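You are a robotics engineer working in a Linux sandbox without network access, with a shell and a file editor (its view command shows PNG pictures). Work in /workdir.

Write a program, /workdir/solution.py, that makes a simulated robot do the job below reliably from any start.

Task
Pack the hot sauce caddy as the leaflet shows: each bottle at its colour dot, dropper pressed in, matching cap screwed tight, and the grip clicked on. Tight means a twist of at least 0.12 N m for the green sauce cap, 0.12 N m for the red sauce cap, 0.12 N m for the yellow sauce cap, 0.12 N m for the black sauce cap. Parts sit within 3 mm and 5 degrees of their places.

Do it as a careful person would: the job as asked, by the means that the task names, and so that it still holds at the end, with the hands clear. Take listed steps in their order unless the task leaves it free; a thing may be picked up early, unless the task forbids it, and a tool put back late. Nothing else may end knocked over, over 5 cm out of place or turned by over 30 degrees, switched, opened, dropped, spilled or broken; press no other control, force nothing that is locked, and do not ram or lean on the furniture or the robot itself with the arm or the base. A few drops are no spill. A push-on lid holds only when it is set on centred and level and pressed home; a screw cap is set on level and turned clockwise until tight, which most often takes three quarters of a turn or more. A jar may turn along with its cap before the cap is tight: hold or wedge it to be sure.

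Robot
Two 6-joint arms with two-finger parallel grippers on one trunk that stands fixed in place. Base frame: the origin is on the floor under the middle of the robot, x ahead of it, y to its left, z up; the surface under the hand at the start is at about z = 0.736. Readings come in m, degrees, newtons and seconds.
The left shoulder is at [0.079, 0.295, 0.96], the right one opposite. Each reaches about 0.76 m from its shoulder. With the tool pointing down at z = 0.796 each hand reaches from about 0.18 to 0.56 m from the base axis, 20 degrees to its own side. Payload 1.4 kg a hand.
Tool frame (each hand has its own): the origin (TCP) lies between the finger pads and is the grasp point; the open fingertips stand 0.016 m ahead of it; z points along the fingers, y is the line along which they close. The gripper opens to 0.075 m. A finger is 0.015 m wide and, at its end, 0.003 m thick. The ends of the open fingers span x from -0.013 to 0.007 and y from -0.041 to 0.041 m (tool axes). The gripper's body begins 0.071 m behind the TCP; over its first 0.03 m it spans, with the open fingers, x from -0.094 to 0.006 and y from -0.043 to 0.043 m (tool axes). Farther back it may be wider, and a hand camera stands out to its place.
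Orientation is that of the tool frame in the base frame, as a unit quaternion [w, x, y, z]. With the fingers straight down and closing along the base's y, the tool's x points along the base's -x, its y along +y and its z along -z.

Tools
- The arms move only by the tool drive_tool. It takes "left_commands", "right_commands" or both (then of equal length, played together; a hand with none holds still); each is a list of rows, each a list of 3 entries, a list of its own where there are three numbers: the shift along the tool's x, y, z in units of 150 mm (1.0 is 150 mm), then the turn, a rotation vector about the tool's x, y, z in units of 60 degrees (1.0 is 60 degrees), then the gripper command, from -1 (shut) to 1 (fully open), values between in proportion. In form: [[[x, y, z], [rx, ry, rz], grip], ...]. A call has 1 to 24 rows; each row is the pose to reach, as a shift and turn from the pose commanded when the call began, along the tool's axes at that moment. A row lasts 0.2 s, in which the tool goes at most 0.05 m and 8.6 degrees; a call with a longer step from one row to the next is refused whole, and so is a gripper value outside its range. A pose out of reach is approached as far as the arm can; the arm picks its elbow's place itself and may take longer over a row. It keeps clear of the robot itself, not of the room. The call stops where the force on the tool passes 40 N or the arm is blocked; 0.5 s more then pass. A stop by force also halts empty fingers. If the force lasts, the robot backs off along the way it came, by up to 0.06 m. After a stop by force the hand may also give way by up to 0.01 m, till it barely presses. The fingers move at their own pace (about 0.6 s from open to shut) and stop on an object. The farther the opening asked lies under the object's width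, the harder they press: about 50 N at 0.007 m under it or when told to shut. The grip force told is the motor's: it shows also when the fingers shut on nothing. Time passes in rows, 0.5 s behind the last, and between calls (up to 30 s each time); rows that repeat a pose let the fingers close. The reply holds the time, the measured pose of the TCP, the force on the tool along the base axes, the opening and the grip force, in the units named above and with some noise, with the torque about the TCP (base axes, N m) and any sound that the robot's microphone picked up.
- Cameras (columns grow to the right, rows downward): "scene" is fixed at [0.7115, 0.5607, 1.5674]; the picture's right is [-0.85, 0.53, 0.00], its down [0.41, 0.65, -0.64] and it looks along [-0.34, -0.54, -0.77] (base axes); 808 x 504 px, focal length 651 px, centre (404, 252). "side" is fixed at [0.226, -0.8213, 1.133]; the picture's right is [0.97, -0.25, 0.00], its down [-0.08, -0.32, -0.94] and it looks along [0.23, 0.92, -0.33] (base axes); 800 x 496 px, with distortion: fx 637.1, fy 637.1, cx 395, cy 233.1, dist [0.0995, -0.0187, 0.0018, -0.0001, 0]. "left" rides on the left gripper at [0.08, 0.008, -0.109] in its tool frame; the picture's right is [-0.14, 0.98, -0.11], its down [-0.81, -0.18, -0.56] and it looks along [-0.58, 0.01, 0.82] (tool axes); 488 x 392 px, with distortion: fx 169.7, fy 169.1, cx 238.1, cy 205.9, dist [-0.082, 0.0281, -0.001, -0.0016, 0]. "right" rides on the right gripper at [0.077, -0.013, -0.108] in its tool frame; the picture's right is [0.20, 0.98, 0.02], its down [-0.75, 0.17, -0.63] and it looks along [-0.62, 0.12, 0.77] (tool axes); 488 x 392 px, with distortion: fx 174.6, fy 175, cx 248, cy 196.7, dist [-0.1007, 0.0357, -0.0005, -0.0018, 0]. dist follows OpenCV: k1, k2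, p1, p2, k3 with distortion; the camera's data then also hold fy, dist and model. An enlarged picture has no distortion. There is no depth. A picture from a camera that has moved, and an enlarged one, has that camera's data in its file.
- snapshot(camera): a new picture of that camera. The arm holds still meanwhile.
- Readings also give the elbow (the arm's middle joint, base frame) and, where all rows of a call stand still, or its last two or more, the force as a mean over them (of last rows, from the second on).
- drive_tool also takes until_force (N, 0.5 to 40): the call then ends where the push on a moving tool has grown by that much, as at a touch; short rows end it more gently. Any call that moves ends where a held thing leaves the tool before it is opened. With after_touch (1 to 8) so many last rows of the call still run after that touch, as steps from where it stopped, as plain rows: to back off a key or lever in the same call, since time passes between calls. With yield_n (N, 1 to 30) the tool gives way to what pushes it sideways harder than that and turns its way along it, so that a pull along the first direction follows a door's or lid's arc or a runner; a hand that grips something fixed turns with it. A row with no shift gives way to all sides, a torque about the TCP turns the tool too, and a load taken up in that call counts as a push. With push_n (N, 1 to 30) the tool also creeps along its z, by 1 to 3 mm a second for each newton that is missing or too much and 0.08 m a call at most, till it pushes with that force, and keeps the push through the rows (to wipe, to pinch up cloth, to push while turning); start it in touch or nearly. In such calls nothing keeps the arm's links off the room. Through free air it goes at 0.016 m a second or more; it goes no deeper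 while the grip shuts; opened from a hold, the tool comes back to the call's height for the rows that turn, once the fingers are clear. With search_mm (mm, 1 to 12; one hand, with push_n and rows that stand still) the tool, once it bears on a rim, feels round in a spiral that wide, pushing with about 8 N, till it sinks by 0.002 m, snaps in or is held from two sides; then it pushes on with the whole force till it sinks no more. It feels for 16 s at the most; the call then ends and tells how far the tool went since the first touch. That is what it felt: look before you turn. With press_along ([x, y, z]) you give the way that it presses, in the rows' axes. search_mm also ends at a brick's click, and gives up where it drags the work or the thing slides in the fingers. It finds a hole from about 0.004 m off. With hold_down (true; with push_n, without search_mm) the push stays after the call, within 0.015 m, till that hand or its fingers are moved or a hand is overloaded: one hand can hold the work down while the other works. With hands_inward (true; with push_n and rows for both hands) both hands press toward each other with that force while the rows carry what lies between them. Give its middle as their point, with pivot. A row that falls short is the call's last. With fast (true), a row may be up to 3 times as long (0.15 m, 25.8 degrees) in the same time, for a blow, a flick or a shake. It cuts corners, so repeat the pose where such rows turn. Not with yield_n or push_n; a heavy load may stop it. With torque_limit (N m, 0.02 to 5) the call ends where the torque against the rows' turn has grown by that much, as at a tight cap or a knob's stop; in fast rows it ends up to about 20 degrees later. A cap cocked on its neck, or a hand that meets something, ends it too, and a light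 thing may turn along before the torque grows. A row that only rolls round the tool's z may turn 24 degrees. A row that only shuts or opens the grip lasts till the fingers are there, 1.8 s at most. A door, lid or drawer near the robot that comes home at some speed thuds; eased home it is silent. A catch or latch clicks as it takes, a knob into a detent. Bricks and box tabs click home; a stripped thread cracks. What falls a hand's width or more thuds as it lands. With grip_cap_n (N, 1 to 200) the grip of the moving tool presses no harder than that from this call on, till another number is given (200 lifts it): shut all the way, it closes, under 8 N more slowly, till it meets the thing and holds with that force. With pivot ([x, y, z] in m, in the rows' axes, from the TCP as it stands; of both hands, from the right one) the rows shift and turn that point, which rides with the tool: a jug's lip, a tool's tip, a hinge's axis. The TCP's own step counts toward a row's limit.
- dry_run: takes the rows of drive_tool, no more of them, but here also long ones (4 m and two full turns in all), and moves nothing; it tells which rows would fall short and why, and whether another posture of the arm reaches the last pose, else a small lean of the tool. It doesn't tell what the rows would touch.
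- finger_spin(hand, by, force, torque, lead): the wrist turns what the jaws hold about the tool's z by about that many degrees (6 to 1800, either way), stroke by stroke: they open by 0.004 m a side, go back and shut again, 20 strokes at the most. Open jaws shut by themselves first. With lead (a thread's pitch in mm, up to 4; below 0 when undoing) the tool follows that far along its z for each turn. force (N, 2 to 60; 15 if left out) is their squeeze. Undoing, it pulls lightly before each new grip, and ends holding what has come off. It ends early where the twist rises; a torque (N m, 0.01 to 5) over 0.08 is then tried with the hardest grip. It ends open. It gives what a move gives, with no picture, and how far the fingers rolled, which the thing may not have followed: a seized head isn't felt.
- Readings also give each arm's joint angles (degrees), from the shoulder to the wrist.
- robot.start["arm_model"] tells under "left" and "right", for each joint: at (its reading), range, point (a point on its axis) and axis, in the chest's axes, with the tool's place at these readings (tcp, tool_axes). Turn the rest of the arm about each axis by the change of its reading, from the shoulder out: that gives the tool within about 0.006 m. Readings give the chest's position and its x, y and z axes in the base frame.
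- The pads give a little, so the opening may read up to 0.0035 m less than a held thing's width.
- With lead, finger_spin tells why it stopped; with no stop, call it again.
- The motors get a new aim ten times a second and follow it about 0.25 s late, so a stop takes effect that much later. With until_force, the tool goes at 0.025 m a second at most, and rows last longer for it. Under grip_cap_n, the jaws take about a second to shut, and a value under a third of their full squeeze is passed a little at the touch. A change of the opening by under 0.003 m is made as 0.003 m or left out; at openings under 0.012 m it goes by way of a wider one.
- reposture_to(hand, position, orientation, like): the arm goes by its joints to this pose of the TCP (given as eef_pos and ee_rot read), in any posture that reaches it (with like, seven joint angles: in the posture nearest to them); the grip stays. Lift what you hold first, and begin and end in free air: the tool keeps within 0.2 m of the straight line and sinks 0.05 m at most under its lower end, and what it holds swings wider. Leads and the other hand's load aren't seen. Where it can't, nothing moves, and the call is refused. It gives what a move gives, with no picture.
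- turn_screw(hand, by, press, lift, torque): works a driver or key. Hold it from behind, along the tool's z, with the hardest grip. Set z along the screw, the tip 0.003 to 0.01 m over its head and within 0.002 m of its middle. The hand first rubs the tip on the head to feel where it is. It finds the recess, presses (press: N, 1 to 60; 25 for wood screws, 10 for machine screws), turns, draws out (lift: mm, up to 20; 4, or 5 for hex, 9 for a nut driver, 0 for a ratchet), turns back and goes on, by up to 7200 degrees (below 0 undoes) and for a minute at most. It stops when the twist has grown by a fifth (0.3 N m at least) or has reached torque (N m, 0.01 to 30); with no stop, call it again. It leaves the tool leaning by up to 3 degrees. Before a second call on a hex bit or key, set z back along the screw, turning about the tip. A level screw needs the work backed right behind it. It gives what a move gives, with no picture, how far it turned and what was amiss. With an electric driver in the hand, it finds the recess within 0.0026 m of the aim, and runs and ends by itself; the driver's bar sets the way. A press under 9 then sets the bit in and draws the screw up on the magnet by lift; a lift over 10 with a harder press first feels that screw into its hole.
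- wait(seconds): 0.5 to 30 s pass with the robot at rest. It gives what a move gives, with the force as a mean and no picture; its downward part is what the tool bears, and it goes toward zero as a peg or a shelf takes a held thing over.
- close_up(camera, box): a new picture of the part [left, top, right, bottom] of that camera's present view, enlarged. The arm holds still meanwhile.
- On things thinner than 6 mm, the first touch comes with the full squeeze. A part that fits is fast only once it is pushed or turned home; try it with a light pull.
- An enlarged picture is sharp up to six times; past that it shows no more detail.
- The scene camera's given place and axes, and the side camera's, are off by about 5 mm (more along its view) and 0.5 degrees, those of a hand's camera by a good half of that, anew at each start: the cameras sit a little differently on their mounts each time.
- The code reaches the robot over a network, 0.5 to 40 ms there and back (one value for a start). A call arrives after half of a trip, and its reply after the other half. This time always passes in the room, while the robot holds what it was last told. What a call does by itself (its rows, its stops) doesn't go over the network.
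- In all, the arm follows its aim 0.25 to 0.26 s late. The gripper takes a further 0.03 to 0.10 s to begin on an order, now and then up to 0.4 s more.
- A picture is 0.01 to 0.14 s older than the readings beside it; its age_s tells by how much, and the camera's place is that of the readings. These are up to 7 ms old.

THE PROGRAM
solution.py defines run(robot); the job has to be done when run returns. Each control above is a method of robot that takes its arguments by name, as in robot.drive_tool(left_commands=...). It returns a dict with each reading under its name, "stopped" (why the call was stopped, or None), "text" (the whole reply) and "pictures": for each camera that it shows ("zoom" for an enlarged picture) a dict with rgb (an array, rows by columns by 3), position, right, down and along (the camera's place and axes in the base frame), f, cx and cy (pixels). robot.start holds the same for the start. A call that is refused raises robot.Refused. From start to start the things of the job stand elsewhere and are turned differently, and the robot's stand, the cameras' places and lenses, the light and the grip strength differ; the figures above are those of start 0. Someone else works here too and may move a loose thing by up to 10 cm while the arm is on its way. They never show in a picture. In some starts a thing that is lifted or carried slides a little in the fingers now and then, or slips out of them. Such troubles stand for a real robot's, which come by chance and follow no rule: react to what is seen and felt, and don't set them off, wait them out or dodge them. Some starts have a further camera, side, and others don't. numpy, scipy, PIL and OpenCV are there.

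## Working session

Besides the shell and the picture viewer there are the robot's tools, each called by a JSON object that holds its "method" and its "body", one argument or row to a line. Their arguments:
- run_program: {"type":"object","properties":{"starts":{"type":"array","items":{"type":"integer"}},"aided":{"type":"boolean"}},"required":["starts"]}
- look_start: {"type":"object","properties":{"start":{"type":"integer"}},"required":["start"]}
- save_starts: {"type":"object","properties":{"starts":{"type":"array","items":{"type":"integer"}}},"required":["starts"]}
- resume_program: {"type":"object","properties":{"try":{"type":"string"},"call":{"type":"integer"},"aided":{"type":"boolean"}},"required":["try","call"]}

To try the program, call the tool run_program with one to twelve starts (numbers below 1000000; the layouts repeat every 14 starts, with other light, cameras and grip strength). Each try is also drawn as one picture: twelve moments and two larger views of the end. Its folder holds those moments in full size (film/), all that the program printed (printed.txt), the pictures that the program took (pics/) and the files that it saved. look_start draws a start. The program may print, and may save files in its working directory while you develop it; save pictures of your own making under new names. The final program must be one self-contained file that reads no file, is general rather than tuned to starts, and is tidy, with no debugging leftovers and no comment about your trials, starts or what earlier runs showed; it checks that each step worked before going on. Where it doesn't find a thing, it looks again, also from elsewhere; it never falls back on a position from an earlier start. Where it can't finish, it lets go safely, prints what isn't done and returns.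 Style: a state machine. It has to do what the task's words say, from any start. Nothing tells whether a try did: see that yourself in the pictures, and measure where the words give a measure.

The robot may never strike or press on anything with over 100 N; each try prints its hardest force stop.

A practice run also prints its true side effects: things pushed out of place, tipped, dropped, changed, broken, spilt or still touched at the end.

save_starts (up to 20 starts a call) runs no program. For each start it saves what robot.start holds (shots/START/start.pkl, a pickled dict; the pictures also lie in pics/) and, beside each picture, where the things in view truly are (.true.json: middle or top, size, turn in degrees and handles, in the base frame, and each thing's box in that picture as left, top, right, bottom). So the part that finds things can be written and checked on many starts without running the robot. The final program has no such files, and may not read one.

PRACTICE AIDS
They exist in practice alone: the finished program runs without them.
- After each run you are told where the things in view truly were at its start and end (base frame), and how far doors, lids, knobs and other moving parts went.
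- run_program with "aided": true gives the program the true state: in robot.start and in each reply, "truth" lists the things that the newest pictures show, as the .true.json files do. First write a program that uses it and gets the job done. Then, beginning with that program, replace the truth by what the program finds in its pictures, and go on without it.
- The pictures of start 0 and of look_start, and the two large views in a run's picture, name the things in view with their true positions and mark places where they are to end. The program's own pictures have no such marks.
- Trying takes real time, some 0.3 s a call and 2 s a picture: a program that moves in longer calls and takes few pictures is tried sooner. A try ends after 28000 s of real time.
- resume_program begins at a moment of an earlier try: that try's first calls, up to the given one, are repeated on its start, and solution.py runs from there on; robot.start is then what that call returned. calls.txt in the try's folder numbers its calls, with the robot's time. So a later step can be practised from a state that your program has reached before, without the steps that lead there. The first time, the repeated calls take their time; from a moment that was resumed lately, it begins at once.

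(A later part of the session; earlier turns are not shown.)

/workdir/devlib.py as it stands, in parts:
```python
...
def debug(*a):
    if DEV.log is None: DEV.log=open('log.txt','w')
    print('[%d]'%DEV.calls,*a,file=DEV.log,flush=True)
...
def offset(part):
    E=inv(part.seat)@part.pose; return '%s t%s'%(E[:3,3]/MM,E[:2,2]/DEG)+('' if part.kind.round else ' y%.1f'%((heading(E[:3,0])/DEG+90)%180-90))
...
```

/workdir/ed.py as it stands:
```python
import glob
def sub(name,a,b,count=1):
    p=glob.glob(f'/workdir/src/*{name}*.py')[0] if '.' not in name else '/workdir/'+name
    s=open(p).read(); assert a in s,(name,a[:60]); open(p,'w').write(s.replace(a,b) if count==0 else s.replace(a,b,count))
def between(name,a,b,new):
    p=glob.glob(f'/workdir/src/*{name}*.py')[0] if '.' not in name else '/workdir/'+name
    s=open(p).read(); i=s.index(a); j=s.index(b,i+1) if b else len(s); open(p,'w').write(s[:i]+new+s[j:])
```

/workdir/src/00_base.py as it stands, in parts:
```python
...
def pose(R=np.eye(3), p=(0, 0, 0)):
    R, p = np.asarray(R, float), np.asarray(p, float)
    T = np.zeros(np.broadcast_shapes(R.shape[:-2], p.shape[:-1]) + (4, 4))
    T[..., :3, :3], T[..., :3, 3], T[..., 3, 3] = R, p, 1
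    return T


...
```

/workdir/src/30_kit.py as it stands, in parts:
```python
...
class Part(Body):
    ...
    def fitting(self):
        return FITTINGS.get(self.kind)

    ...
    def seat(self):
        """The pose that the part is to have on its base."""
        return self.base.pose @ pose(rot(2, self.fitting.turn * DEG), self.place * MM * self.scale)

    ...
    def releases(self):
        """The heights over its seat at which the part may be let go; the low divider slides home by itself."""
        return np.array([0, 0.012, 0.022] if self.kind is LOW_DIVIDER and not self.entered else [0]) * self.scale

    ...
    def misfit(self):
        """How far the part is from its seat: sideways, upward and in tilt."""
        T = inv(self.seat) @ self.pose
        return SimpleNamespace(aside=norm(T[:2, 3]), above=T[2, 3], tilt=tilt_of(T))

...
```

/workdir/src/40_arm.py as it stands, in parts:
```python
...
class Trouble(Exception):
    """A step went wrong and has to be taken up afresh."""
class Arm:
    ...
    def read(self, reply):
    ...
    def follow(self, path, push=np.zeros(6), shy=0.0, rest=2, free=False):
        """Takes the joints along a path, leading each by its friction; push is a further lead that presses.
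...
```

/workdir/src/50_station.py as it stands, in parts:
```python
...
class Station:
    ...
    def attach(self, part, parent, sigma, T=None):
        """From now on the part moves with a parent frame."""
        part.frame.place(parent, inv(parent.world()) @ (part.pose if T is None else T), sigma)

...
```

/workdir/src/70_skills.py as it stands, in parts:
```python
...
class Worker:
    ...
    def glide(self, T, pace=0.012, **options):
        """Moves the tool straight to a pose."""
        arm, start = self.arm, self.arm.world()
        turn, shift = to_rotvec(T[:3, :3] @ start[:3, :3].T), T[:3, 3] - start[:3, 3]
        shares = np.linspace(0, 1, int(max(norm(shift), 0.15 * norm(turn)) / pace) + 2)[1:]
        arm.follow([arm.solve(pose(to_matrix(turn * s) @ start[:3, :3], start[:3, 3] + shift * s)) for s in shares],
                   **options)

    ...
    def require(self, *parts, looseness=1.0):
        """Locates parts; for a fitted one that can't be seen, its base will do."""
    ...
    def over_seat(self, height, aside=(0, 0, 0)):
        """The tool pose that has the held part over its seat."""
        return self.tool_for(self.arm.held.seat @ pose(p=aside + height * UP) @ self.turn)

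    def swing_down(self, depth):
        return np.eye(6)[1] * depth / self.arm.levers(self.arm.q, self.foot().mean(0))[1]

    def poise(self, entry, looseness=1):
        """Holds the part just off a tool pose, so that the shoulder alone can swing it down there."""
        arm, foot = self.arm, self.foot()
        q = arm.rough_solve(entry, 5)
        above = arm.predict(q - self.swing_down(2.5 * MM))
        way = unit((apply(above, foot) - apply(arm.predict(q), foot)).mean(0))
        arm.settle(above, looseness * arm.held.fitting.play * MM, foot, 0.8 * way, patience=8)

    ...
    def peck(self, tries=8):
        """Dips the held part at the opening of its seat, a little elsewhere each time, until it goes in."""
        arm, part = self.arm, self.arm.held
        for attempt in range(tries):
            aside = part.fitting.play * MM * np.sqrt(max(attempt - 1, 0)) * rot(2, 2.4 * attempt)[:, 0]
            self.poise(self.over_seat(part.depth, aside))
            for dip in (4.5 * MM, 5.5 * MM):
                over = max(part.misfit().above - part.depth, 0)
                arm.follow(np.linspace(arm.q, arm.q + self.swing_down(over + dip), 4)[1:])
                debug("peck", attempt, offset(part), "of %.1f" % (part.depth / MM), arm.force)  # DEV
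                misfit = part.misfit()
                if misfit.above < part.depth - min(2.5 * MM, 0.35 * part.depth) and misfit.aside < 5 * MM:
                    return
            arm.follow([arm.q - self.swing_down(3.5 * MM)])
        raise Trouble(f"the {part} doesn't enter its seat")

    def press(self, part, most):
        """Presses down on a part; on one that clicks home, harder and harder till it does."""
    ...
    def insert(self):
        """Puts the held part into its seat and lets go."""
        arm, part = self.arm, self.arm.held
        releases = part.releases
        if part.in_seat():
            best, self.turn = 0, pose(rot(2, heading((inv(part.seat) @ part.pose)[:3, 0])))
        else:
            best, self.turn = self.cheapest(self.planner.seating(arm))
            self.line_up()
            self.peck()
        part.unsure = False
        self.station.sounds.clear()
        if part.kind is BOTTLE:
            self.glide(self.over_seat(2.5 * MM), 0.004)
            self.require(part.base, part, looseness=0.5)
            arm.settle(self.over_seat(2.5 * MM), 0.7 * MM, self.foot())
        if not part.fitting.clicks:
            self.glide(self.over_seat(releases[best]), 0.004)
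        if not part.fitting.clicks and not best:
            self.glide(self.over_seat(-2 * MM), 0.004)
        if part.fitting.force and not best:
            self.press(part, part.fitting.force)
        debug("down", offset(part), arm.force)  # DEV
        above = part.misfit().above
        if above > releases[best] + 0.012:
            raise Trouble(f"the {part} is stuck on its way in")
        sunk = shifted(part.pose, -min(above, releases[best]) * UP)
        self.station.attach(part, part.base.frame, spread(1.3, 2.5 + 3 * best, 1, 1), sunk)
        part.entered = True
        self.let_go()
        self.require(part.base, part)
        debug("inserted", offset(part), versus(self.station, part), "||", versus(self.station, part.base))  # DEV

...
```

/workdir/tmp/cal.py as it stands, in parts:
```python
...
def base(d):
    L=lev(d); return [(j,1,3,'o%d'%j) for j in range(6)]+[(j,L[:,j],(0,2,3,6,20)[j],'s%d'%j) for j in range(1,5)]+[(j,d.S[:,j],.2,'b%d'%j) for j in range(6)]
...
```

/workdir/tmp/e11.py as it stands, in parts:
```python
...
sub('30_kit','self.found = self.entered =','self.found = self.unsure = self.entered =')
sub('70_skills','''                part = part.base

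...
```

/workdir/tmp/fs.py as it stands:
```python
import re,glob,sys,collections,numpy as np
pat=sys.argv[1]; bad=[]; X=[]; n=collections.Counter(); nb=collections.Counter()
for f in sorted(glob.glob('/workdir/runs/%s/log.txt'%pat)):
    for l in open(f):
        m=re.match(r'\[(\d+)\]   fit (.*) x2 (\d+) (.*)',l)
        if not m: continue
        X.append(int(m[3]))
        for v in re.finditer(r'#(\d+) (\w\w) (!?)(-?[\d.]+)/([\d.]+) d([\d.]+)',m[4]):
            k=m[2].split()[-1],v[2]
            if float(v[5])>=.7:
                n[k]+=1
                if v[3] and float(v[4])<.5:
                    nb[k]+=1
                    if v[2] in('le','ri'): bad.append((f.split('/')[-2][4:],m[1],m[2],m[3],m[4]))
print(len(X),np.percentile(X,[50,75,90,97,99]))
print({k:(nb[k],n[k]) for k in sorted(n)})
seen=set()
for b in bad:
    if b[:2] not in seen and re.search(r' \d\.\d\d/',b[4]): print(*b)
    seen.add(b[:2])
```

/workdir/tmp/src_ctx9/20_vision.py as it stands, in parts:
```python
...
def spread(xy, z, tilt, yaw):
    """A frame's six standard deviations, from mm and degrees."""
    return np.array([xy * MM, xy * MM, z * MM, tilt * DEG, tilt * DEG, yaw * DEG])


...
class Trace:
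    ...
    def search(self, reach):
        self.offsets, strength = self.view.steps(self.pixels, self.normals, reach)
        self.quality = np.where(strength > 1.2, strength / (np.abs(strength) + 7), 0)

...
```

{"method": "run_program", "body": {
  "starts": [14,16,18,19,22,23,24,25],
  "aided": true
}}

```text
start 14: the program ran to its end; ended at 2022 s after 2340 calls; force stops 0; side effects: none; picture: runs/043_start14/film.png
truly, at the start (base frame, m): sauce caddy middle [0.558, 0.03, 0.762], turned -17.0 degrees; low divider middle [0.569, -0.2, 0.767], turned 104.0 degrees; tall divider middle [0.617, -0.18, 0.829], turned 103.0 degrees; green sauce bottle middle [0.445, 0.283, 0.811], turned 23.0 degrees; red sauce bottle middle [0.43, 0.204, 0.811], turned 142.0 degrees; yellow sauce bottle middle [0.557, 0.163, 0.811], turned -61.0 degrees; black sauce bottle middle [0.575, 0.261, 0.811], turned 97.0 degrees; caddy grip middle [0.489, -0.159, 0.756], turned -138.0 degrees; dropper insert middle [0.422, -0.325, 0.744], turned -19.0 degrees; green sauce cap middle [0.352, 0.278, 0.76], turned -94.0 degrees; dropper insert middle [0.383, -0.286, 0.744], turned -66.0 degrees; red sauce cap middle [0.381, 0.375, 0.75], turned -63.0 degrees; dropper insert middle [0.552, -0.295, 0.753], turned -171.0 degrees; yellow sauce cap middle [0.368, 0.182, 0.76], turned -41.0 degrees; dropper insert middle [0.599, -0.323, 0.744], turned 120.0 degrees; black sauce cap middle [0.338, 0.138, 0.76], turned -128.0 degrees
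truly, at the end (base frame, m): sauce caddy middle [0.388, -0.001, 0.762], turned 0.0 degrees; low divider middle [0.387, -0.001, 0.764], turned -90.0 degrees; tall divider middle [0.387, -0.001, 0.826], turned -180.0 degrees; green sauce bottle middle [0.359, -0.028, 0.808], turned -83.0 degrees; red sauce bottle middle [0.417, -0.028, 0.808], turned 107.0 degrees; yellow sauce bottle middle [0.359, 0.025, 0.808], turned -109.0 degrees; black sauce bottle middle [0.418, 0.027, 0.808], turned -6.0 degrees; caddy grip middle [0.387, -0.001, 0.909], turned -180.0 degrees; dropper insert middle [0.359, 0.025, 0.876], turned 34.0 degrees; green sauce cap middle [0.359, -0.028, 0.874], turned -102.0 degrees; dropper insert middle [0.359, -0.028, 0.876], turned -66.0 degrees; red sauce cap middle [0.417, -0.028, 0.874], turned -80.0 degrees; dropper insert middle [0.418, 0.027, 0.876], turned -123.0 degrees; yellow sauce cap middle [0.359, 0.025, 0.874], turned 7.0 degrees; dropper insert middle [0.417, -0.028, 0.876], turned 145.0 degrees; black sauce cap middle [0.418, 0.027, 0.874], turned -42.0 degrees
GRIP: the grip isn't where it was
The caddy is packed.

start 16: the program ran to its end; ended at 1817 s after 2067 calls; force stops 0; side effects: none; picture: runs/043_start16/film.png
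truly, at the start (base frame, m): sauce caddy middle [0.496, -0.066, 0.773], turned 147.0 degrees; low divider middle [0.451, -0.268, 0.778], turned 75.0 degrees; tall divider middle [0.515, -0.285, 0.84], turned 75.0 degrees; green sauce bottle middle [0.438, 0.241, 0.823], turned -80.0 degrees; red sauce bottle middle [0.42, 0.134, 0.823], turned 87.0 degrees; yellow sauce bottle middle [0.518, 0.117, 0.823], turned -79.0 degrees; black sauce bottle middle [0.563, 0.201, 0.823], turned 11.0 degrees; caddy grip middle [0.397, -0.223, 0.768], turned -176.0 degrees; dropper insert middle [0.437, -0.398, 0.755], turned -42.0 degrees; green sauce cap middle [0.325, 0.191, 0.772], turned 156.0 degrees; dropper insert middle [0.37, -0.394, 0.755], turned 101.0 degrees; red sauce cap middle [0.366, 0.313, 0.772], turned 152.0 degrees; dropper insert middle [0.544, -0.273, 0.765], turned -88.0 degrees; yellow sauce cap middle [0.381, 0.169, 0.772], turned -10.0 degrees; dropper insert middle [0.334, -0.308, 0.765], turned 90.0 degrees; black sauce cap middle [0.353, 0.261, 0.772], turned 42.0 degrees
truly, at the end (base frame, m): sauce caddy middle [0.389, -0.009, 0.773], turned 179.0 degrees; low divider middle [0.389, -0.009, 0.775], turned 89.0 degrees; tall divider middle [0.389, -0.009, 0.837], turned -1.0 degrees; green sauce bottle middle [0.418, 0.015, 0.819], turned -32.0 degrees; red sauce bottle middle [0.361, 0.016, 0.819], turned 21.0 degrees; yellow sauce bottle middle [0.418, -0.036, 0.819], turned -56.0 degrees; black sauce bottle middle [0.36, -0.036, 0.819], turned -4.0 degrees; caddy grip middle [0.389, -0.009, 0.92], turned 179.0 degrees; dropper insert middle [0.361, 0.016, 0.887], turned 70.0 degrees; green sauce cap middle [0.418, 0.015, 0.885], turned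 -111.0 degrees; dropper insert middle [0.418, 0.015, 0.887], turned -130.0 degrees; red sauce cap middle [0.361, 0.016, 0.885], turned 118.0 degrees; dropper insert middle [0.36, -0.036, 0.887], turned -77.0 degrees; yellow sauce cap middle [0.418, -0.036, 0.885], turned 10.0 degrees; dropper insert middle [0.418, -0.036, 0.887], turned 69.0 degrees; black sauce cap middle [0.36, -0.036, 0.885], turned -1.0 degrees
The caddy is packed.

start 18: the program ran to its end; ended at 2015 s after 2258 calls; force stops 0; side effects: none; picture: runs/043_start18/film.png
truly, at the start (base frame, m): sauce caddy middle [0.509, -0.038, 0.769], turned -178.0 degrees; low divider middle [0.481, -0.27, 0.775], turned 89.0 degrees; tall divider middle [0.556, -0.272, 0.845], turned 89.0 degrees; green sauce bottle middle [0.463, 0.162, 0.823], turned 142.0 degrees; red sauce bottle middle [0.532, 0.239, 0.823], turned -12.0 degrees; yellow sauce bottle middle [0.553, 0.172, 0.823], turned 111.0 degrees; black sauce bottle middle [0.41, 0.23, 0.823], turned 75.0 degrees; caddy grip middle [0.417, -0.257, 0.763], turned 114.0 degrees; dropper insert middle [0.522, -0.279, 0.759], turned 6.0 degrees; green sauce cap middle [0.351, 0.104, 0.765], turned -83.0 degrees; dropper insert middle [0.323, -0.268, 0.759], turned 117.0 degrees; red sauce cap middle [0.298, 0.329, 0.755], turned 18.0 degrees; dropper insert middle [0.379, -0.339, 0.759], turned 161.0 degrees; yellow sauce cap middle [0.295, 0.093, 0.755], turned 39.0 degrees; dropper insert middle [0.431, -0.161, 0.759], turned 145.0 degrees; black sauce cap middle [0.339, 0.18, 0.765], turned 150.0 degrees
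truly, at the end (base frame, m): sauce caddy middle [0.39, -0.047, 0.769], turned -180.0 degrees; low divider middle [0.39, -0.047, 0.772], turned 90.0 degrees; tall divider middle [0.39, -0.047, 0.841], turned -180.0 degrees; green sauce bottle middle [0.423, -0.018, 0.821], turned 55.0 degrees; red sauce bottle middle [0.359, -0.018, 0.821], turned -99.0 degrees; yellow sauce bottle middle [0.424, -0.076, 0.821], turned 134.0 degrees; black sauce bottle middle [0.358, -0.077, 0.821], turned 88.0 degrees; caddy grip middle [0.39, -0.047, 0.936], turned -180.0 degrees; dropper insert middle [0.358, -0.077, 0.898], turned 3.0 degrees; green sauce cap middle [0.423, -0.018, 0.895], turned -22.0 degrees; dropper insert middle [0.424, -0.076, 0.898], turned 165.0 degrees; red sauce cap middle [0.359, -0.018, 0.895], turned -49.0 degrees; dropper insert middle [0.423, -0.018, 0.898], turned -156.0 degrees; yellow sauce cap middle [0.424, -0.076, 0.895], turned 16.0 degrees; dropper insert middle [0.359, -0.018, 0.898], turned 131.0 degrees; black sauce cap middle [0.358, -0.077, 0.895], turned -156.0 degrees
The caddy is packed.

start 19: the program ran to its end; ended at 718 s after 924 calls; force stops 0; side effects: none; picture: runs/043_start19/film.png
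truly, at the start (base frame, m): sauce caddy middle [0.528, 0.037, 0.775], turned -79.0 degrees; low divider middle [0.516, -0.196, 0.78], turned 98.0 degrees; tall divider middle [0.567, -0.187, 0.849], turned 105.0 degrees; green sauce bottle middle [0.658, 0.291, 0.829], turned -67.0 degrees; red sauce bottle middle [0.581, 0.171, 0.829], turned 149.0 degrees; yellow sauce bottle middle [0.67, 0.166, 0.829], turned -131.0 degrees; black sauce bottle middle [0.528, 0.265, 0.829], turned 100.0 degrees; caddy grip middle [0.45, -0.224, 0.769], turned -115.0 degrees; dropper insert middle [0.561, -0.096, 0.765], turned 110.0 degrees; green sauce cap middle [0.358, 0.242, 0.76], turned -93.0 degrees; dropper insert middle [0.49, -0.34, 0.755], turned -64.0 degrees; red sauce cap middle [0.444, 0.432, 0.762], turned 7.0 degrees; dropper insert middle [0.487, -0.277, 0.765], turned -160.0 degrees; yellow sauce cap middle [0.455, 0.217, 0.772], turned -51.0 degrees; dropper insert middle [0.356, -0.258, 0.765], turned -99.0 degrees; black sauce cap middle [0.398, 0.281, 0.772], turned -123.0 degrees
truly, at the end (base frame, m): sauce caddy middle [0.392, 0.005, 0.775], turned -2.0 degrees; low divider middle [0.393, 0.005, 0.777], turned -92.0 degrees; tall divider middle [0.393, 0.006, 0.846], turned 178.0 degrees; green sauce bottle middle [0.658, 0.291, 0.829], turned -67.0 degrees; red sauce bottle middle [0.42, -0.022, 0.826], turned 94.0 degrees; yellow sauce bottle middle [0.67, 0.166, 0.829], turned -131.0 degrees; black sauce bottle middle [0.425, 0.032, 0.826], turned 170.0 degrees; caddy grip middle [0.45, -0.224, 0.769], turned -115.0 degrees; dropper insert middle [0.561, -0.096, 0.765], turned 110.0 degrees; green sauce cap middle [0.358, 0.242, 0.76],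 turned -93.0 degrees; dropper insert middle [0.49, -0.34, 0.755], turned -64.0 degrees; red sauce cap middle [0.444, 0.432, 0.762], turned 7.0 degrees; dropper insert middle [0.487, -0.277, 0.765], turned -160.0 degrees; yellow sauce cap middle [0.455, 0.217, 0.772], turned -51.0 degrees; dropper insert middle [0.356, -0.258, 0.765], turned -99.0 degrees; black sauce cap middle [0.398, 0.281, 0.772], turned -123.0 degrees
BOTTLES: the red bottle has been tried too often
Not done: green bottle, red bottle, yellow bottle, grip, green cap, red cap, yellow cap, black cap, dropper, dropper, dropper, dropper

start 22: the program ran to its end; ended at 2022 s after 2120 calls; force stops 0; side effects: none; picture: runs/043_start22/film.png
truly, at the start (base frame, m): sauce caddy middle [0.518, -0.096, 0.768], turned 137.0 degrees; low divider middle [0.478, -0.325, 0.773], turned 84.0 degrees; tall divider middle [0.547, -0.332, 0.838], turned 84.0 degrees; green sauce bottle middle [0.462, 0.16, 0.82], turned 176.0 degrees; red sauce bottle middle [0.603, 0.084, 0.82], turned 89.0 degrees; yellow sauce bottle middle [0.466, 0.083, 0.82], turned 121.0 degrees; black sauce bottle middle [0.586, 0.14, 0.82], turned 122.0 degrees; caddy grip middle [0.418, -0.359, 0.762], turned -78.0 degrees; dropper insert middle [0.349, -0.447, 0.749], turned 12.0 degrees; green sauce cap middle [0.37, 0.091, 0.766], turned -169.0 degrees; dropper insert middle [0.303, -0.269, 0.749], turned 74.0 degrees; red sauce cap middle [0.384, 0.26, 0.766], turned 160.0 degrees; dropper insert middle [0.29, -0.327, 0.749], turned 105.0 degrees; yellow sauce cap middle [0.39, 0.141, 0.766], turned -147.0 degrees; dropper insert middle [0.384, -0.274, 0.759], turned 134.0 degrees; black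 sauce cap middle [0.338, 0.168, 0.766], turned -64.0 degrees
truly, at the end (base frame, m): sauce caddy middle [0.389, -0.036, 0.768], turned 180.0 degrees; low divider middle [0.389, -0.036, 0.77], turned 90.0 degrees; tall divider middle [0.389, -0.036, 0.835], turned 180.0 degrees; green sauce bottle middle [0.418, -0.009, 0.816], turned 90.0 degrees; red sauce bottle middle [0.36, -0.008, 0.816], turned 34.0 degrees; yellow sauce bottle middle [0.418, -0.063, 0.816], turned -175.0 degrees; black sauce bottle middle [0.36, -0.062, 0.816], turned 153.0 degrees; caddy grip middle [0.389, -0.036, 0.923], turned 0.0 degrees; dropper insert middle [0.418, -0.063, 0.888], turned -7.0 degrees; green sauce cap middle [0.418, -0.009, 0.885], turned -34.0 degrees; dropper insert middle [0.36, -0.008, 0.888], turned 112.0 degrees; red sauce cap middle [0.36, -0.008, 0.885], turned -123.0 degrees; dropper insert middle [0.36, -0.062, 0.888], turned 104.0 degrees; yellow sauce cap middle [0.418, -0.063, 0.885], turned -71.0 degrees; dropper insert middle [0.418, -0.009, 0.888], turned 147.0 degrees; black sauce cap middle [0.36, -0.062, 0.885], turned -41.0 degrees
DROPPERS: the dropper isn't where it was
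The caddy is packed.

start 23: the program ran to its end; ended at 1885 s after 2040 calls; force stops 0; side effects: none; picture: runs/043_start23/film.png
truly, at the start (base frame, m): sauce caddy middle [0.535, 0.013, 0.768], turned -17.0 degrees; low divider middle [0.503, -0.206, 0.773], turned 73.0 degrees; tall divider middle [0.574, -0.228, 0.842], turned 73.0 degrees; green sauce bottle middle [0.505, 0.201, 0.822], turned -142.0 degrees; red sauce bottle middle [0.583, 0.171, 0.822], turned -83.0 degrees; yellow sauce bottle middle [0.478, 0.303, 0.822], turned 110.0 degrees; black sauce bottle middle [0.582, 0.288, 0.822], turned 107.0 degrees; caddy grip middle [0.409, -0.189, 0.762], turned 47.0 degrees; dropper insert middle [0.4, -0.129, 0.758], turned -67.0 degrees; green sauce cap middle [0.407, 0.236, 0.765], turned -98.0 degrees; dropper insert middle [0.618, -0.203, 0.758], turned -54.0 degrees; red sauce cap middle [0.402, 0.411, 0.754], turned 162.0 degrees; dropper insert middle [0.451, -0.288, 0.758], turned 136.0 degrees; yellow sauce cap middle [0.372, 0.192, 0.765], turned 94.0 degrees; dropper insert middle [0.365, -0.258, 0.758], turned 92.0 degrees; black sauce cap middle [0.393, 0.308, 0.765], turned -153.0 degrees
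truly, at the end (base frame, m): sauce caddy middle [0.388, 0.054, 0.768], turned -1.0 degrees; low divider middle [0.388, 0.054, 0.77], turned 89.0 degrees; tall divider middle [0.388, 0.054, 0.839], turned -1.0 degrees; green sauce bottle middle [0.355, 0.026, 0.819], turned 126.0 degrees; red sauce bottle middle [0.421, 0.024, 0.819], turned -142.0 degrees; yellow sauce bottle middle [0.357, 0.083, 0.819], turned 41.0 degrees; black sauce bottle middle [0.422, 0.081, 0.819], turned -6.0 degrees; caddy grip middle [0.388, 0.054, 0.932], turned -1.0 degrees; dropper insert middle [0.357, 0.083, 0.896], turned -92.0 degrees; green sauce cap middle [0.355, 0.026, 0.892], turned -117.0 degrees; dropper insert middle [0.422, 0.081, 0.895], turned -55.0 degrees; red sauce cap middle [0.421, 0.024, 0.892], turned 118.0 degrees; dropper insert middle [0.356, 0.026, 0.896], turned 53.0 degrees; yellow sauce cap middle [0.357, 0.083, 0.892], turned 132.0 degrees; dropper insert middle [0.421, 0.024, 0.895], turned 158.0 degrees; black sauce cap middle [0.422, 0.081, 0.892], turned -46.0 degrees
The caddy is packed.

start 24: the program ran to its end; ended at 2462 s after 3042 calls; force stops 0; side effects: none; picture: runs/043_start24/film.png
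truly, at the start (base frame, m): sauce caddy middle [0.512, 0.14, 0.774], turned 168.0 degrees; low divider middle [0.564, -0.069, 0.78], turned 110.0 degrees; tall divider middle [0.63, -0.045, 0.844], turned 110.0 degrees; green sauce bottle middle [0.568, 0.345, 0.826], turned 142.0 degrees; red sauce bottle middle [0.567, 0.424, 0.826], turned 114.0 degrees; yellow sauce bottle middle [0.456, 0.439, 0.826], turned -75.0 degrees; black sauce bottle middle [0.472, 0.321, 0.826], turned -104.0 degrees; caddy grip middle [0.481, -0.112, 0.769], turned -57.0 degrees; dropper insert middle [0.435, -0.059, 0.766], turned -170.0 degrees; green sauce cap middle [0.341, 0.333, 0.772], turned 126.0 degrees; dropper insert middle [0.532, -0.082, 0.765], turned 69.0 degrees; red sauce cap middle [0.36, 0.553, 0.762], turned 36.0 degrees; dropper insert middle [0.387, -0.023, 0.765], turned -25.0 degrees; yellow sauce cap middle [0.362, 0.297, 0.772], turned 19.0 degrees; dropper insert middle [0.67, -0.069, 0.765], turned 113.0 degrees; black sauce cap middle [0.393, 0.407, 0.772], turned 157.0 degrees
truly, at the end (base frame, m): sauce caddy middle [0.387, 0.102, 0.774], turned 180.0 degrees; low divider middle [0.387, 0.102, 0.777], turned 90.0 degrees; tall divider middle [0.387, 0.102, 0.841], turned 180.0 degrees; green sauce bottle middle [0.418, 0.129, 0.822], turned 85.0 degrees; red sauce bottle middle [0.358, 0.128, 0.822], turned 38.0 degrees; yellow sauce bottle middle [0.418, 0.074, 0.822], turned 170.0 degrees; black sauce bottle middle [0.357, 0.074, 0.822], turned 151.0 degrees; caddy grip middle [0.387, 0.102, 0.929], turned 0.0 degrees; dropper insert middle [0.418, 0.074, 0.894], turned -23.0 degrees; green sauce cap middle [0.418, 0.129, 0.892], turned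 74.0 degrees; dropper insert middle [0.358, 0.128, 0.894], turned 80.0 degrees; red sauce cap middle [0.358, 0.128, 0.892], turned 161.0 degrees; dropper insert middle [0.418, 0.129, 0.894], turned -32.0 degrees; yellow sauce cap middle [0.418, 0.074, 0.892], turned 150.0 degrees; black sauce cap middle [0.357, 0.074, 0.892], turned -133.0 degrees; bottle board middle [0.471, 0.4, 0.752], turned -85.0 degrees
BOTTLES: the left arm was stopped: stopped in row 5 (left hand): the held thing left the tool; the commanded pose is now the measured one
DROPPERS: no hand can move the dropper as it seems to lie
CAPS: the left arm was stopped: stopped in row 7 (left hand): the held thing left the tool; the commanded pose is now the measured one
The caddy is packed.

start 25: the program ran to its end; ended at 2151 s after 2525 calls; force stops 0; side effects: none; picture: runs/043_start25/film.png
truly, at the start (base frame, m): sauce caddy middle [0.452, 0.043, 0.771], turned -5.0 degrees; low divider middle [0.486, -0.156, 0.776], turned 101.0 degrees; tall divider middle [0.534, -0.161, 0.841], turned 109.0 degrees; green sauce bottle middle [0.497, 0.26, 0.822], turned -138.0 degrees; red sauce bottle middle [0.442, 0.228, 0.822], turned 7.0 degrees; yellow sauce bottle middle [0.509, 0.339, 0.822], turned -63.0 degrees; black sauce bottle middle [0.434, 0.295, 0.822], turned -7.0 degrees; caddy grip middle [0.413, -0.134, 0.766], turned -19.0 degrees; dropper insert middle [0.45, -0.249, 0.762], turned 20.0 degrees; green sauce cap middle [0.39, 0.243, 0.769], turned -74.0 degrees; dropper insert middle [0.597, -0.189, 0.762], turned -102.0 degrees; red sauce cap middle [0.391, 0.4, 0.759], turned 129.0 degrees; dropper insert middle [0.32, -0.209, 0.754], turned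 -29.0 degrees; yellow sauce cap middle [0.312, 0.3, 0.769], turned 114.0 degrees; dropper insert middle [0.513, -0.313, 0.752], turned 151.0 degrees; black sauce cap middle [0.306, 0.201, 0.769], turned -81.0 degrees
truly, at the end (base frame, m): sauce caddy middle [0.388, 0.029, 0.771], turned 0.0 degrees; low divider middle [0.388, 0.029, 0.773], turned 90.0 degrees; tall divider middle [0.388, 0.029, 0.838], turned 180.0 degrees; green sauce bottle middle [0.359, 0.002, 0.819], turned 124.0 degrees; red sauce bottle middle [0.419, 0.002, 0.819], turned -25.0 degrees; yellow sauce bottle middle [0.358, 0.057, 0.819], turned -140.0 degrees; black sauce bottle middle [0.419, 0.058, 0.819], turned 28.0 degrees; caddy grip middle [0.388, 0.029, 0.925], turned 0.0 degrees; dropper insert middle [0.419, 0.002, 0.89], turned 33.0 degrees; green sauce cap middle [0.359, 0.002, 0.888], turned 105.0 degrees; dropper insert middle [0.358, 0.057, 0.89], turned -44.0 degrees; red sauce cap middle [0.419, 0.002, 0.888], turned -106.0 degrees; dropper insert middle [0.419, 0.058, 0.89], turned 22.0 degrees; yellow sauce cap middle [0.358, 0.057, 0.888], turned -17.0 degrees; dropper insert middle [0.359, 0.002, 0.89], turned 153.0 degrees; black sauce cap middle [0.419, 0.058, 0.888], turned -112.0 degrees
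The caddy is packed.
```

```bash
cd /workdir; grep -E "judge|put down|inserted" runs/043_start19/log.txt | cut -c1-330 | head -16; python tmp/fs.py '043_*'
```

```text
[206] put down caddy [391.8   4.3 775.1] yaw -0.9 tilt 0.0 | true [392.0   4.0 775.0] yaw -1.0 tilt 0
[284] inserted [0.4 1.5 0.1] t[ 0.1 -1.9] y0.0 low divider [390.5   3.9 777.7] yaw 89.0 tilt 1.8 | true [391.0   4.0 777.0] yaw -91.0 tilt 0 || caddy [391.2   3.5 775.1] yaw -1.0 tilt 0.0 | true [391.0   3.0 775.0] yaw -1.0 tilt 0
[284] judge low divider True [0.4 1.5 0.1] t[ 0.1 -1.9] y0.0
[335] inserted [ 0.3  0.4 -0.2] t[ 0.0 -0.1] y0.1 tall divider [391.6   3.5 846.1] yaw -0.9 tilt 0.2 | true [392.0   3.0 846.0] yaw 179.0 tilt 0 || caddy [391.2   3.3 775.3] yaw -1.0 tilt 0.0 | true [391.0   3.0 775.0] yaw -1.0 tilt 0
[335] judge tall divider True [ 0.3  0.4 -0.2] t[ 0.0 -0.1] y0.1
[398] inserted [-2.2  0.4  2.3] t[ 0.1 -0.7] black bottle [423.4  28.7 828.6] yaw -122.3 tilt 0.7 | true [423.0  31.0 826.0] yaw 171.0 tilt 0 || caddy [392.4   1.5 775.2] yaw -2.2 tilt 0.0 | true [393.0   2.0 775.0] yaw -2.0 tilt 0
[398] judge black bottle False [-2.2  0.4  2.3] t[ 0.1 -0.7]
[432] inserted [-0.1 -0.2  2.7] t[ 0.2 -0.8] black bottle [425.6  27.8 829.0] yaw -122.1 tilt 0.9 | true [425.0  31.0 826.0] yaw 171.0 tilt 0 || caddy [392.4   1.5 775.2] yaw -2.2 tilt 0.1 | true [393.0   2.0 775.0] yaw -2.0 tilt 0
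[432] judge black bottle False [-0.1 -0.2  2.7] t[ 0.2 -0.8]
[470] inserted [-0.1 -1.0  0.9] t[ 0.2 -0.8] black bottle [425.6  27.1 827.2] yaw -122.1 tilt 0.8 | true [425.0  28.0 826.0] yaw 169.0 tilt 0 || caddy [392.4   1.6 775.2] yaw -2.2 tilt 0.1 | true [393.0   2.0 775.0] yaw -2.0 tilt 0
[470] judge black bottle True [-0.1 -1.0  0.9] t[ 0.2 -0.8]
[550] inserted [-1.6  1.3 -0.4] t[-0.1  0.5] red bottle [422.0 -27.0 826.3] yaw -62.3 tilt 0.4 | true [422.0 -27.0 826.0] yaw 95.0 tilt 0 || caddy [392.8   1.3 775.7] yaw -2.3 tilt 0.1 | true [393.0   2.0 775.0] yaw -2.0 tilt 0
[550] judge red bottle False [-1.6  1.3 -0.4] t[-0.1  0.5]
[582] inserted [-0.4 -0.0  4.1] t[ 0.3 -0.3] red bottle [423.7 -29.2 830.8] yaw -62.1 tilt 0.5 | true [422.0 -25.0 826.0] yaw 95.0 tilt 0 || caddy [392.9   1.4 775.7] yaw -2.3 tilt 0.1 | true [393.0   2.0 775.0] yaw -2.0 tilt 0
[582] judge red bottle False [-0.4 -0.0  4.1] t[ 0.3 -0.3]
[618] inserted [ 1.5 -1.8  6.5] t[ 0.2 -0.5] red bottle [425.4 -30.9 833.4] yaw -62.6 tilt 0.6 | true [423.0 -25.0 826.0] yaw 95.0 tilt 0 || caddy [392.8   1.7 775.8] yaw -2.2 tilt 0.0 | true [393.0   2.0 775.0] yaw -2.0 tilt 0
2561 [ 2.  3.  7. 13. 22.]
{('bottle', 'le'): (0, 183), ('bottle', 'ri'): (0, 166), ('bottle', 'sc'): (0, 131), ('bottle', 'si'): (0, 75), ('caddy', 'le'): (0, 77), ('caddy', 'ri'): (0, 74), ('caddy', 'sc'): (0, 84), ('caddy', 'si'): (0, 126), ('cap', 'le'): (1, 541), ('cap', 'ri'): (2, 421), ('cap', 'sc'): (17, 261), ('cap', 'si'): (0, 229), ('divider', 'le'): (4, 87), ('divider', 'ri'): (5, 80), ('divider', 'sc'): (7, 75), ('divider', 'si'): (2, 55), ('dropper', 'le'): (5, 124), ('dropper', 'ri'): (9, 161), ('dropper', 'sc'): (5, 125), ('dropper', 'si'): (1, 90), ('grip', 'le'): (0, 47), ('grip', 'ri'): (2, 62), ('grip', 'sc'): (2, 56),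 ('grip', 'si'): (2, 34), ('other', 'le'): (0, 8), ('other', 'ri'): (0, 8)}
start18 242 tall divider 6 #114 le !0.39/0.8 d0.5 #115 ri 0.71/0.9 d1.4 #116 sc !0.48/0.8 d0.6 #117 si !0.44/0.8 d0.3
start18 1424 red cap 8 #629 le !0.41/1.0 d1.5 #630 ri 0.96/0.7 d1.5 #631 sc !0.24/1.0 d1.5 #632 si 0.95/0.6 d1.5
start22 937 black cap 1 #409 le 0.92/1.0 d1.2 #410 ri !0.36/1.0 d0.5
start22 1683 yellow cap 1 #671 le 0.91/0.5 d2.0 #672 ri !0.42/1.0 d1.8 #673 sc 0.97/1.0 d1.8
```

```bash
cd /workdir && ./L 043_start19 540 620 250 -f
```

```text
[541] down [-2.0 1.3 -0.2] t[0.2 -0.3] [0.3 -0.4 -0.4]
[548] fit caddy x2 2 #235 le 0.84/0.3 d1.1 #236 ri 0.93/0.5 d0.1 #237 sc 0.95/0.6 d0.0
[550] fit red bottle x2 1 #238 ri 0.90/0.6 d1.1 #239 sc 0.90/0.6 d1.1
[550] inserted [-1.6 1.3 -0.4] t[-0.1 0.5] red bottle [422.0 -27.0 826.3] yaw -62.3 tilt 0.4 | true [422.0 -27.0 826.0] yaw 95.0 tilt 0 || caddy [392.8 1.3 775.7] yaw -2.3 tilt 0.1 | true [393.0 2.0 775.0] yaw -2.0 tilt 0
[550] judge red bottle False [-1.6 1.3 -0.4] t[-0.1 0.5]
[550] STATE BOTTLES t 372 cpu 43 mb 481
[550] fetch red bottle direct 1.7 plan 1.7 right [0.5 0.0 140.1] slant 0 goal [423.6 -28.8 7.4] [-0.0 0.0 1.0]
[554] fit red bottle x2 0 #240 sc 0.89/0.6 d0.2
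[559] grasp red bottle [422.1 -27.1 826.3] yaw -62.3 tilt 0.4 | true [422.0 -27.0 826.0] yaw 95.0 tilt 0 gap 23.5 of 23.5
[561] fit red bottle x2 2 #241 sc 0.93/0.5 d1.8
[561] held red bottle [425.4 -26.9 835.4] yaw -62.3 tilt 0.3 | true [425.0 -25.0 833.0] yaw 95.0 tilt 0 [0.4 0.6 -0.0] [-0.6 -0.1 -1.1]
[565] fit caddy x2 6 #242 le 0.94/0.5 d0.9 #243 ri 0.85/0.4 d1.1 #244 sc 0.94/0.6 d0.2
[566] fit red bottle x2 2 #245 sc 0.91/0.4 d1.3
[574] down [-1.1 1.4 1.0] t[0.1 -0.1] [0.4 0.5 1.0]
[581] fit caddy x2 1 #246 le 0.94/0.5 d0.1 #247 ri 0.86/0.5 d0.5 #248 sc 0.95/0.6 d0.0
[582] fit red bottle x2 2 #249 sc 0.94/0.6 d3.7
[582] inserted [-0.4 -0.0 4.1] t[0.3 -0.3] red bottle [423.7 -29.2 830.8] yaw -62.1 tilt 0.5 | true [422.0 -25.0 826.0] yaw 95.0 tilt 0 || caddy [392.9 1.4 775.7] yaw -2.3 tilt 0.1 | true [393.0 2.0 775.0] yaw -2.0 tilt 0
[582] judge red bottle False [-0.4 -0.0 4.1] t[0.3 -0.3]
[582] STATE BOTTLES t 407 cpu 45 mb 481
[582] fetch red bottle direct 1.6 plan 1.6 right [0.5 0.0 140.1] slant 0 goal [423.7 -28.7 7.4] [-0.0 0.0 1.0]
[585] fit red bottle x2 1 #250 sc 0.94/0.6 d1.7
[589] grasp red bottle [424.1 -30.3 832.1] yaw -62.2 tilt 0.7 | true [422.0 -26.0 826.0] yaw 95.0 tilt 0 gap 22.4 of 23.5
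[591] fit red bottle x2 1 #251 sc 0.92/0.5 d1.4
[591] held red bottle [424.6 -31.6 836.6] yaw -62.6 tilt 0.9 | true [422.0 -25.0 829.0] yaw 95.0 tilt 0 [-0.4 0.3 0.0] [-0.8 -0.0 0.2]
[595] fit caddy x2 2 #252 le 0.94/0.5 d0.1 #253 ri 0.85/0.4 d0.7 #254 sc 0.94/0.6 d0.2
[596] fit red bottle x2 1 #255 sc 0.92/0.5 d0.5
[601] regain right [-0.1 -0.0 -0.2 0.2 0.1 0.0]
[609] down [1.5 -0.3 4.7] t[0.1 -0.2] [3.0 -1.0 10.0]
[616] fit caddy x2 1 #256 le 0.94/0.5 d0.1 #257 ri 0.88/0.5 d0.4 #258 sc 0.95/0.6 d0.2
[618] fit red bottle x2 1 #259 sc 0.94/0.6 d2.7
[618] inserted [1.5 -1.8 6.5] t[0.2 -0.5] red bottle [425.4 -30.9 833.4] yaw -62.6 tilt 0.6 | true [423.0 -25.0 826.0] yaw 95.0 tilt 0 || caddy [392.8 1.7 775.8] yaw -2.2 tilt 0.0 | true [393.0 2.0 775.0] yaw -2.0 tilt 0
[618] judge red bottle False [1.5 -1.8 6.5] t[0.2 -0.5]
[618] STATE BOTTLES t 437 cpu 47 mb 481
[618] fetch red bottle direct 1.5 plan 1.5 right [0.5 0.0 140.2] slant 0 goal [423.7 -28.4 7.4] [-0.0 0.0 1.0]
```

```bash
cd /workdir && for r in runs/043_*; do python - $r <<'E'
import sys,re
L=open(sys.argv[1]+'/log.txt').read().split('\n'); out=[]; down=''
for l in L:
    if '] down' in l: down=re.search(r'down (\[.*?\])',l)[1]
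    if 'inserted' in l and 'bottle' in l.split('||')[0]: out.append(re.sub(' +',' ',down+'>'+re.search(r'inserted (\[.*?\])',l)[1]))
print(sys.argv[1][-7:],*out[:5])
print('     ',[re.sub(' +',' ',re.search(r'judge (.*?) t\[',l)[1]) for l in L if 'judge' in l and 'False' in l][:6])
E
done; ./L 043_start19 505 541 150
```

```text
start14 [-0.5 0.7 -1.4]>[-0.5 1.1 -0.3] [ 0.9 -1.5 -0.6]>[ 1.2 -1.4 -0.6] [ 0.8 -0.6 -0.2]>[ 1.4 -0.3 0.8] [-0.8 -0.2 -0.4]>[ 0.1 -0.3 -0.6] [ 0.8 0.7 -0.8]>[ 1.2 1.3 -0.8]
      ['dropper False [0.2 0.6 1.5]', 'dropper False [-0.1 0.1 1.4]', 'black bottle False [ 1.7 -1.9 -0.9]', 'green bottle False [-2.7 2.6 -0.7]', 'yellow bottle False [ 0.1 -2.3 -0.8]', 'red bottle False [-0.8 2.0 -0.5]']
start16 [ 0.2 -1.2 -0.8]>[ 0.3 -0.6 -0.2] [ 1.9 -1.3 -0.6]>[ 1.7 -1.5 -0.5] [-0.4 -0.1 -0.6]>[-0.3 0.6 -0.4] [ 0.2 0.3 -0.1]>[0.9 0.8 0.1] [ 0.6 0.6 -0.8]>[ 0.9 0.6 -0.1]
      ['green bottle False [ 1.7 -1.5 -0.5]', 'dropper False [ 0.3 -0.1 1.6]', 'black bottle False [-3.4 2.6 -0.7]', 'red bottle False [ 0.5 -2.2 -0.7]', 'yellow bottle False [ 0.8 1.9 -0.1]']
start18 [ 2.7 1.6 -0.6]>[ 4.3 1.3 -0.3] [ 0.2 -0.4 -0.3]>[ 0.8 0.2 -0.3] [-0.5 0.0 0.2]>[-0.6 -0.1 0.5] [0.4 0.9 0.3]>[ 1.1 0.4 -0.2] [ 1.6 0.5 -0.5]>[ 2.6 0.7 -0.2]
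      ['black bottle False [ 4.3 1.3 -0.3]', 'yellow bottle False [ 2.6 0.7 -0.2]', 'yellow bottle False [ 2.0 0.9 -0.3]', 'dropper False [-0.0 0.2 1.5]', 'dropper False [-0.1 0.2 1.3]', 'dropper False [0.4 0.2 1.5]']
start19 [ 0.6 -0.4 -0.9]>[-2.2 0.4 2.3] [ 0.2 -0.4 2.5]>[-0.1 -0.2 2.7] [-0.2 -0.5 1.9]>[-0.1 -1.0 0.9] [-2.0 1.3 -0.2]>[-1.6 1.3 -0.4] [-1.1 1.4 1.0]>[-0.4 -0.0 4.1]
      ['black bottle False [-2.2 0.4 2.3]', 'black bottle False [-0.1 -0.2 2.7]', 'red bottle False [-1.6 1.3 -0.4]', 'red bottle False [-0.4 -0.0 4.1]', 'red bottle False [ 1.5 -1.8 6.5]', 'red bottle False [ 0.8 -1.8 6.3]']
start22 [ 0.9 -1.1 -0.4]>[ 0.8 -0.6 2.1] [-0.7 -0.6 -0.1]>[-0.7 -1.1 -0.1] [ 1.3 -1.2 -0.9]>[ 3.0 -0.6 0.7] [-0.4 -0.4 1.0]>[ 0.1 -1.4 2.1] [ 0.0 0.3 -2.9]>[0.2 2.0 0.1]
      ['black bottle False [ 3.0 -0.6 0.7]', 'red bottle False [0.2 2.0 0.1]', 'dropper False [0.4 0.4 1.2]', 'black bottle False [-3.1 1.4 -0.1]', 'green bottle False [-3.5 -3.7 -0.8]', 'red bottle False [-1.9 -2.5 -0.6]']
start23 [ 1.0 -0.3 0.7]>[0.9 0.3 2.1] [ 0.3 0.5 -0.4]>[ 0.1 -0.1 -0.5] [-0.5 -0.3 -0.9]>[-0.3 0.4 -0.1] [-1.2 0.3 -0.4]>[-0.6 0.3 -0.4] [ 2.5 -0.9 1.4]>[ 2.1 -0.2 -0.6]
      ['dropper False [-0.3 -0.1 1.5]', 'black bottle False [-3.1 -3.7 -0.4]', 'black bottle False [ 2.1 -0.2 -0.6]', 'red bottle False [-2.0 3.0 -0.5]']
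start24 [ 0.2 -0.0 -0.5]>[-0.3 -0.2 -0.5] [-0.0 0.4 -0.5]>[ 0.4 -0.3 -0.4] [-0.7 0.5 -1.0]>[-0.8 1.1 -0.1] [ 0.6 -0.2 -0.4]>[ 0.3 0.1 -0.4] [ 0.7 -0.1 -0.6]>[ 0.6 -0.1 -0.4]
      ['green bottle False [ 2.0 -2.7 -0.2]', 'red bottle False [-3.3 -2.6 0.2]', 'red bottle False [ 3.5 -1.9 0.1]', 'red bottle False [ 2.2 -1.0 0.1]', 'red bottle False [3.4 0.0 0.1]', 'yellow bottle False [-2.2 2.6 0.1]']
start25 [-1.4 1.1 0.1]>[-2.0 0.7 -1.1] [-0.1 -0.8 0.8]>[ 0.1 -2.4 -0.5] [ 0.1 -0.1 0.2]>[-0.3 -2.6 -0.3] [0.1 0.1 0.3]>[ 0.2 -2.7 -0.5] [-1.4 0.4 -0.8]>[-0.7 1.2 -0.5]
      ['black bottle False [-2.0 0.7 -1.1]', 'black bottle False [ 0.1 -2.4 -0.5]', 'black bottle False [-0.3 -2.6 -0.3]', 'black bottle False [ 0.2 -2.7 -0.5]', 'dropper False [-0.3 -0.3 1.2]', 'dropper False [-0.1 0.3 1.5]']
[511] line_up [1.2 1.3 51.2] t[-0.2 -0.2] red bottle [424.6 -28.0 878.0] yaw -62.2 tilt 0.3 | true [424.0 -28.0 878.0] yaw 95.0 tilt 1 || caddy [392.8
[519] line_up [0.9 -0.6 49.6] t[-0.4 0.4] red bottle [424.0 -29.1 876.3] yaw -62.3 tilt 0.4 | true [424.0 -29.0 876.0] yaw 95.0 tilt 0 || caddy [392.8
[531] peck 0 [-2.5 1.9 44.0] t[0.3 -0.2] of 49.9 [-2.5 2.6 -3.4]
[541] down [-2.0 1.3 -0.2] t[0.2 -0.3] [0.3 -0.4 -0.4]
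```

```bash
cd /workdir && cat > tmp/e12.py <<'E'
import sys; sys.path.insert(0,'/workdir')
from ed import *
sub('70_skills','''    def poise(self''','''    def dip(self, height):
        """Swings the held part down to a height over its seat."""
        drop = max(self.arm.held.misfit().above - height, MM)
        self.arm.follow(np.linspace(self.arm.q, self.arm.q + self.swing_down(drop), 4)[1:])

    def poise(self''')
sub('70_skills','''                over = max(part.misfit().above - part.depth, 0)
                arm.follow(np.linspace(arm.q, arm.q + self.swing_down(over + dip), 4)[1:])
''','''                self.dip(min(part.misfit().above, part.depth) - dip)
''')
between('70_skills','''        if part.kind is BOTTLE:
            self.glide(self.over_seat(2.5''','''        part.entered = True''','''        if part.kind is BOTTLE:
            self.glide(self.over_seat(3 * MM), 0.004)
            self.require(part.base, part, looseness=0.5)
            self.poise(self.over_seat(0), 0.8)
            self.dip(-MM)
        elif not part.fitting.clicks:
            self.glide(self.over_seat(release or -2 * MM), 0.004)
        if part.fitting.force and not release:
            self.press(part, part.fitting.force)
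        debug("down", offset(part), arm.force)  # DEV
        x, y, above = (inv(part.seat) @ part.pose)[:3, 3] - release * UP
        if above > 0.012:
            raise Trouble(f"the {part} is stuck on its way in")
        if part.kind is BOTTLE:
            place, doubt = (x, y, 0), spread(2, 0.15, 0.2, 0)
        else:
            place, doubt = (0, 0, max(above, 0)), spread(0.8, 2.5 + 0.25 * release / MM, 1, 1)
        self.station.attach(part, part.base.frame, doubt, part.seat @ pose(p=place) @ self.turn)
''')
sub('70_skills','''        releases = part.releases
''','')
sub('70_skills','''        part.unsure = False
''','''        release, part.unsure = part.releases[best], False
''')
E
python tmp/e12.py; sed -n '/def insert/,/def push_home/p' src/70_skills.py; grep -c . runs/043_start24/log.txt; grep -E "STATE|TROUBLE" runs/043_start24/log.txt | awk '{print $1,$2,$3,$5,$7}' | tr '\n' ';' | cut -c1-2500
```

```text
    def insert(self):
        """Puts the held part into its seat and lets go."""
        arm, part = self.arm, self.arm.held
        if part.in_seat():
            best, self.turn = 0, pose(rot(2, heading((inv(part.seat) @ part.pose)[:3, 0])))
        else:
            best, self.turn = self.cheapest(self.planner.seating(arm))
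            self.line_up()
            self.peck()
        release, part.unsure = part.releases[best], False
        self.station.sounds.clear()
        if part.kind is BOTTLE:
            self.glide(self.over_seat(3 * MM), 0.004)
            self.require(part.base, part, looseness=0.5)
            self.poise(self.over_seat(0), 0.8)
            self.dip(-MM)
        elif not part.fitting.clicks:
            self.glide(self.over_seat(release or -2 * MM), 0.004)
        if part.fitting.force and not release:
            self.press(part, part.fitting.force)
        debug("down", offset(part), arm.force)  # DEV
        x, y, above = (inv(part.seat) @ part.pose)[:3, 3] - release * UP
        if above > 0.012:
            raise Trouble(f"the {part} is stuck on its way in")
        if part.kind is BOTTLE:
            place, doubt = (x, y, 0), spread(2, 0.15, 0.2, 0)
        else:
            place, doubt = (0, 0, max(above, 0)), spread(0.8, 2.5 + 0.25 * release / MM, 1, 1)
        self.station.attach(part, part.base.frame, doubt, part.seat @ pose(p=place) @ self.turn)
        part.entered = True
        self.let_go()
        self.require(part.base, part)
        debug("inserted", offset(part), versus(self.station, part), "||", versus(self.station, part.base))  # DEV

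    def push_home(self, part):
1099
[0] STATE SURVEY 0 0;[121] STATE SURVEY 7 22;[216] STATE CADDY 34 26;[254] STATE DOTS 78 31;[258] STATE DIVIDERS 78 31;[318] STATE DIVIDERS 127 36;[397] STATE DIVIDERS 185 39;[455] STATE BOTTLES 231 43;[520] STATE BOTTLES 277 47;[587] STATE BOTTLES 325 50;[597] TROUBLE BOTTLES left was;[597] STATE RECOVER 338 50;[610] STATE SURVEY 356 50;[679] STATE CADDY 365 54;[761] STATE BOTTLES 433 57;[817] STATE DROPPERS 478 60;[873] STATE DROPPERS 528 64;[920] STATE DROPPERS 581 67;[920] TROUBLE DROPPERS hand move;[934] STATE SURVEY 617 82;[992] STATE CADDY 622 85;[1049] STATE DROPPERS 668 88;[1116] STATE CAPS 717 91;[1439] STATE BOTTLES 1066 99;[1495] STATE BOTTLES 1099 102;[1556] STATE CAPS 1140 105;[1998] STATE BOTTLES 1572 123;[2049] STATE BOTTLES 1603 126;[2098] STATE BOTTLES 1626 128;[2143] STATE BOTTLES 1645 130;[2190] STATE BOTTLES 1666 133;[2247] STATE CAPS 1703 136;[2455] STATE BOTTLES 1962 143;[2497] STATE BOTTLES 1991 145;[2514] TROUBLE CAPS left was;[2514] STATE RECOVER 2009 147;[2527] STATE SURVEY 2028 147;[2573] STATE CADDY 2034 150;[2639] STATE CAPS 2077 153;[2882] STATE BOTTLES 2368 163;[2940] STATE BOTTLES 2405 167;[3004] STATE GRIP 2454 170;
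```

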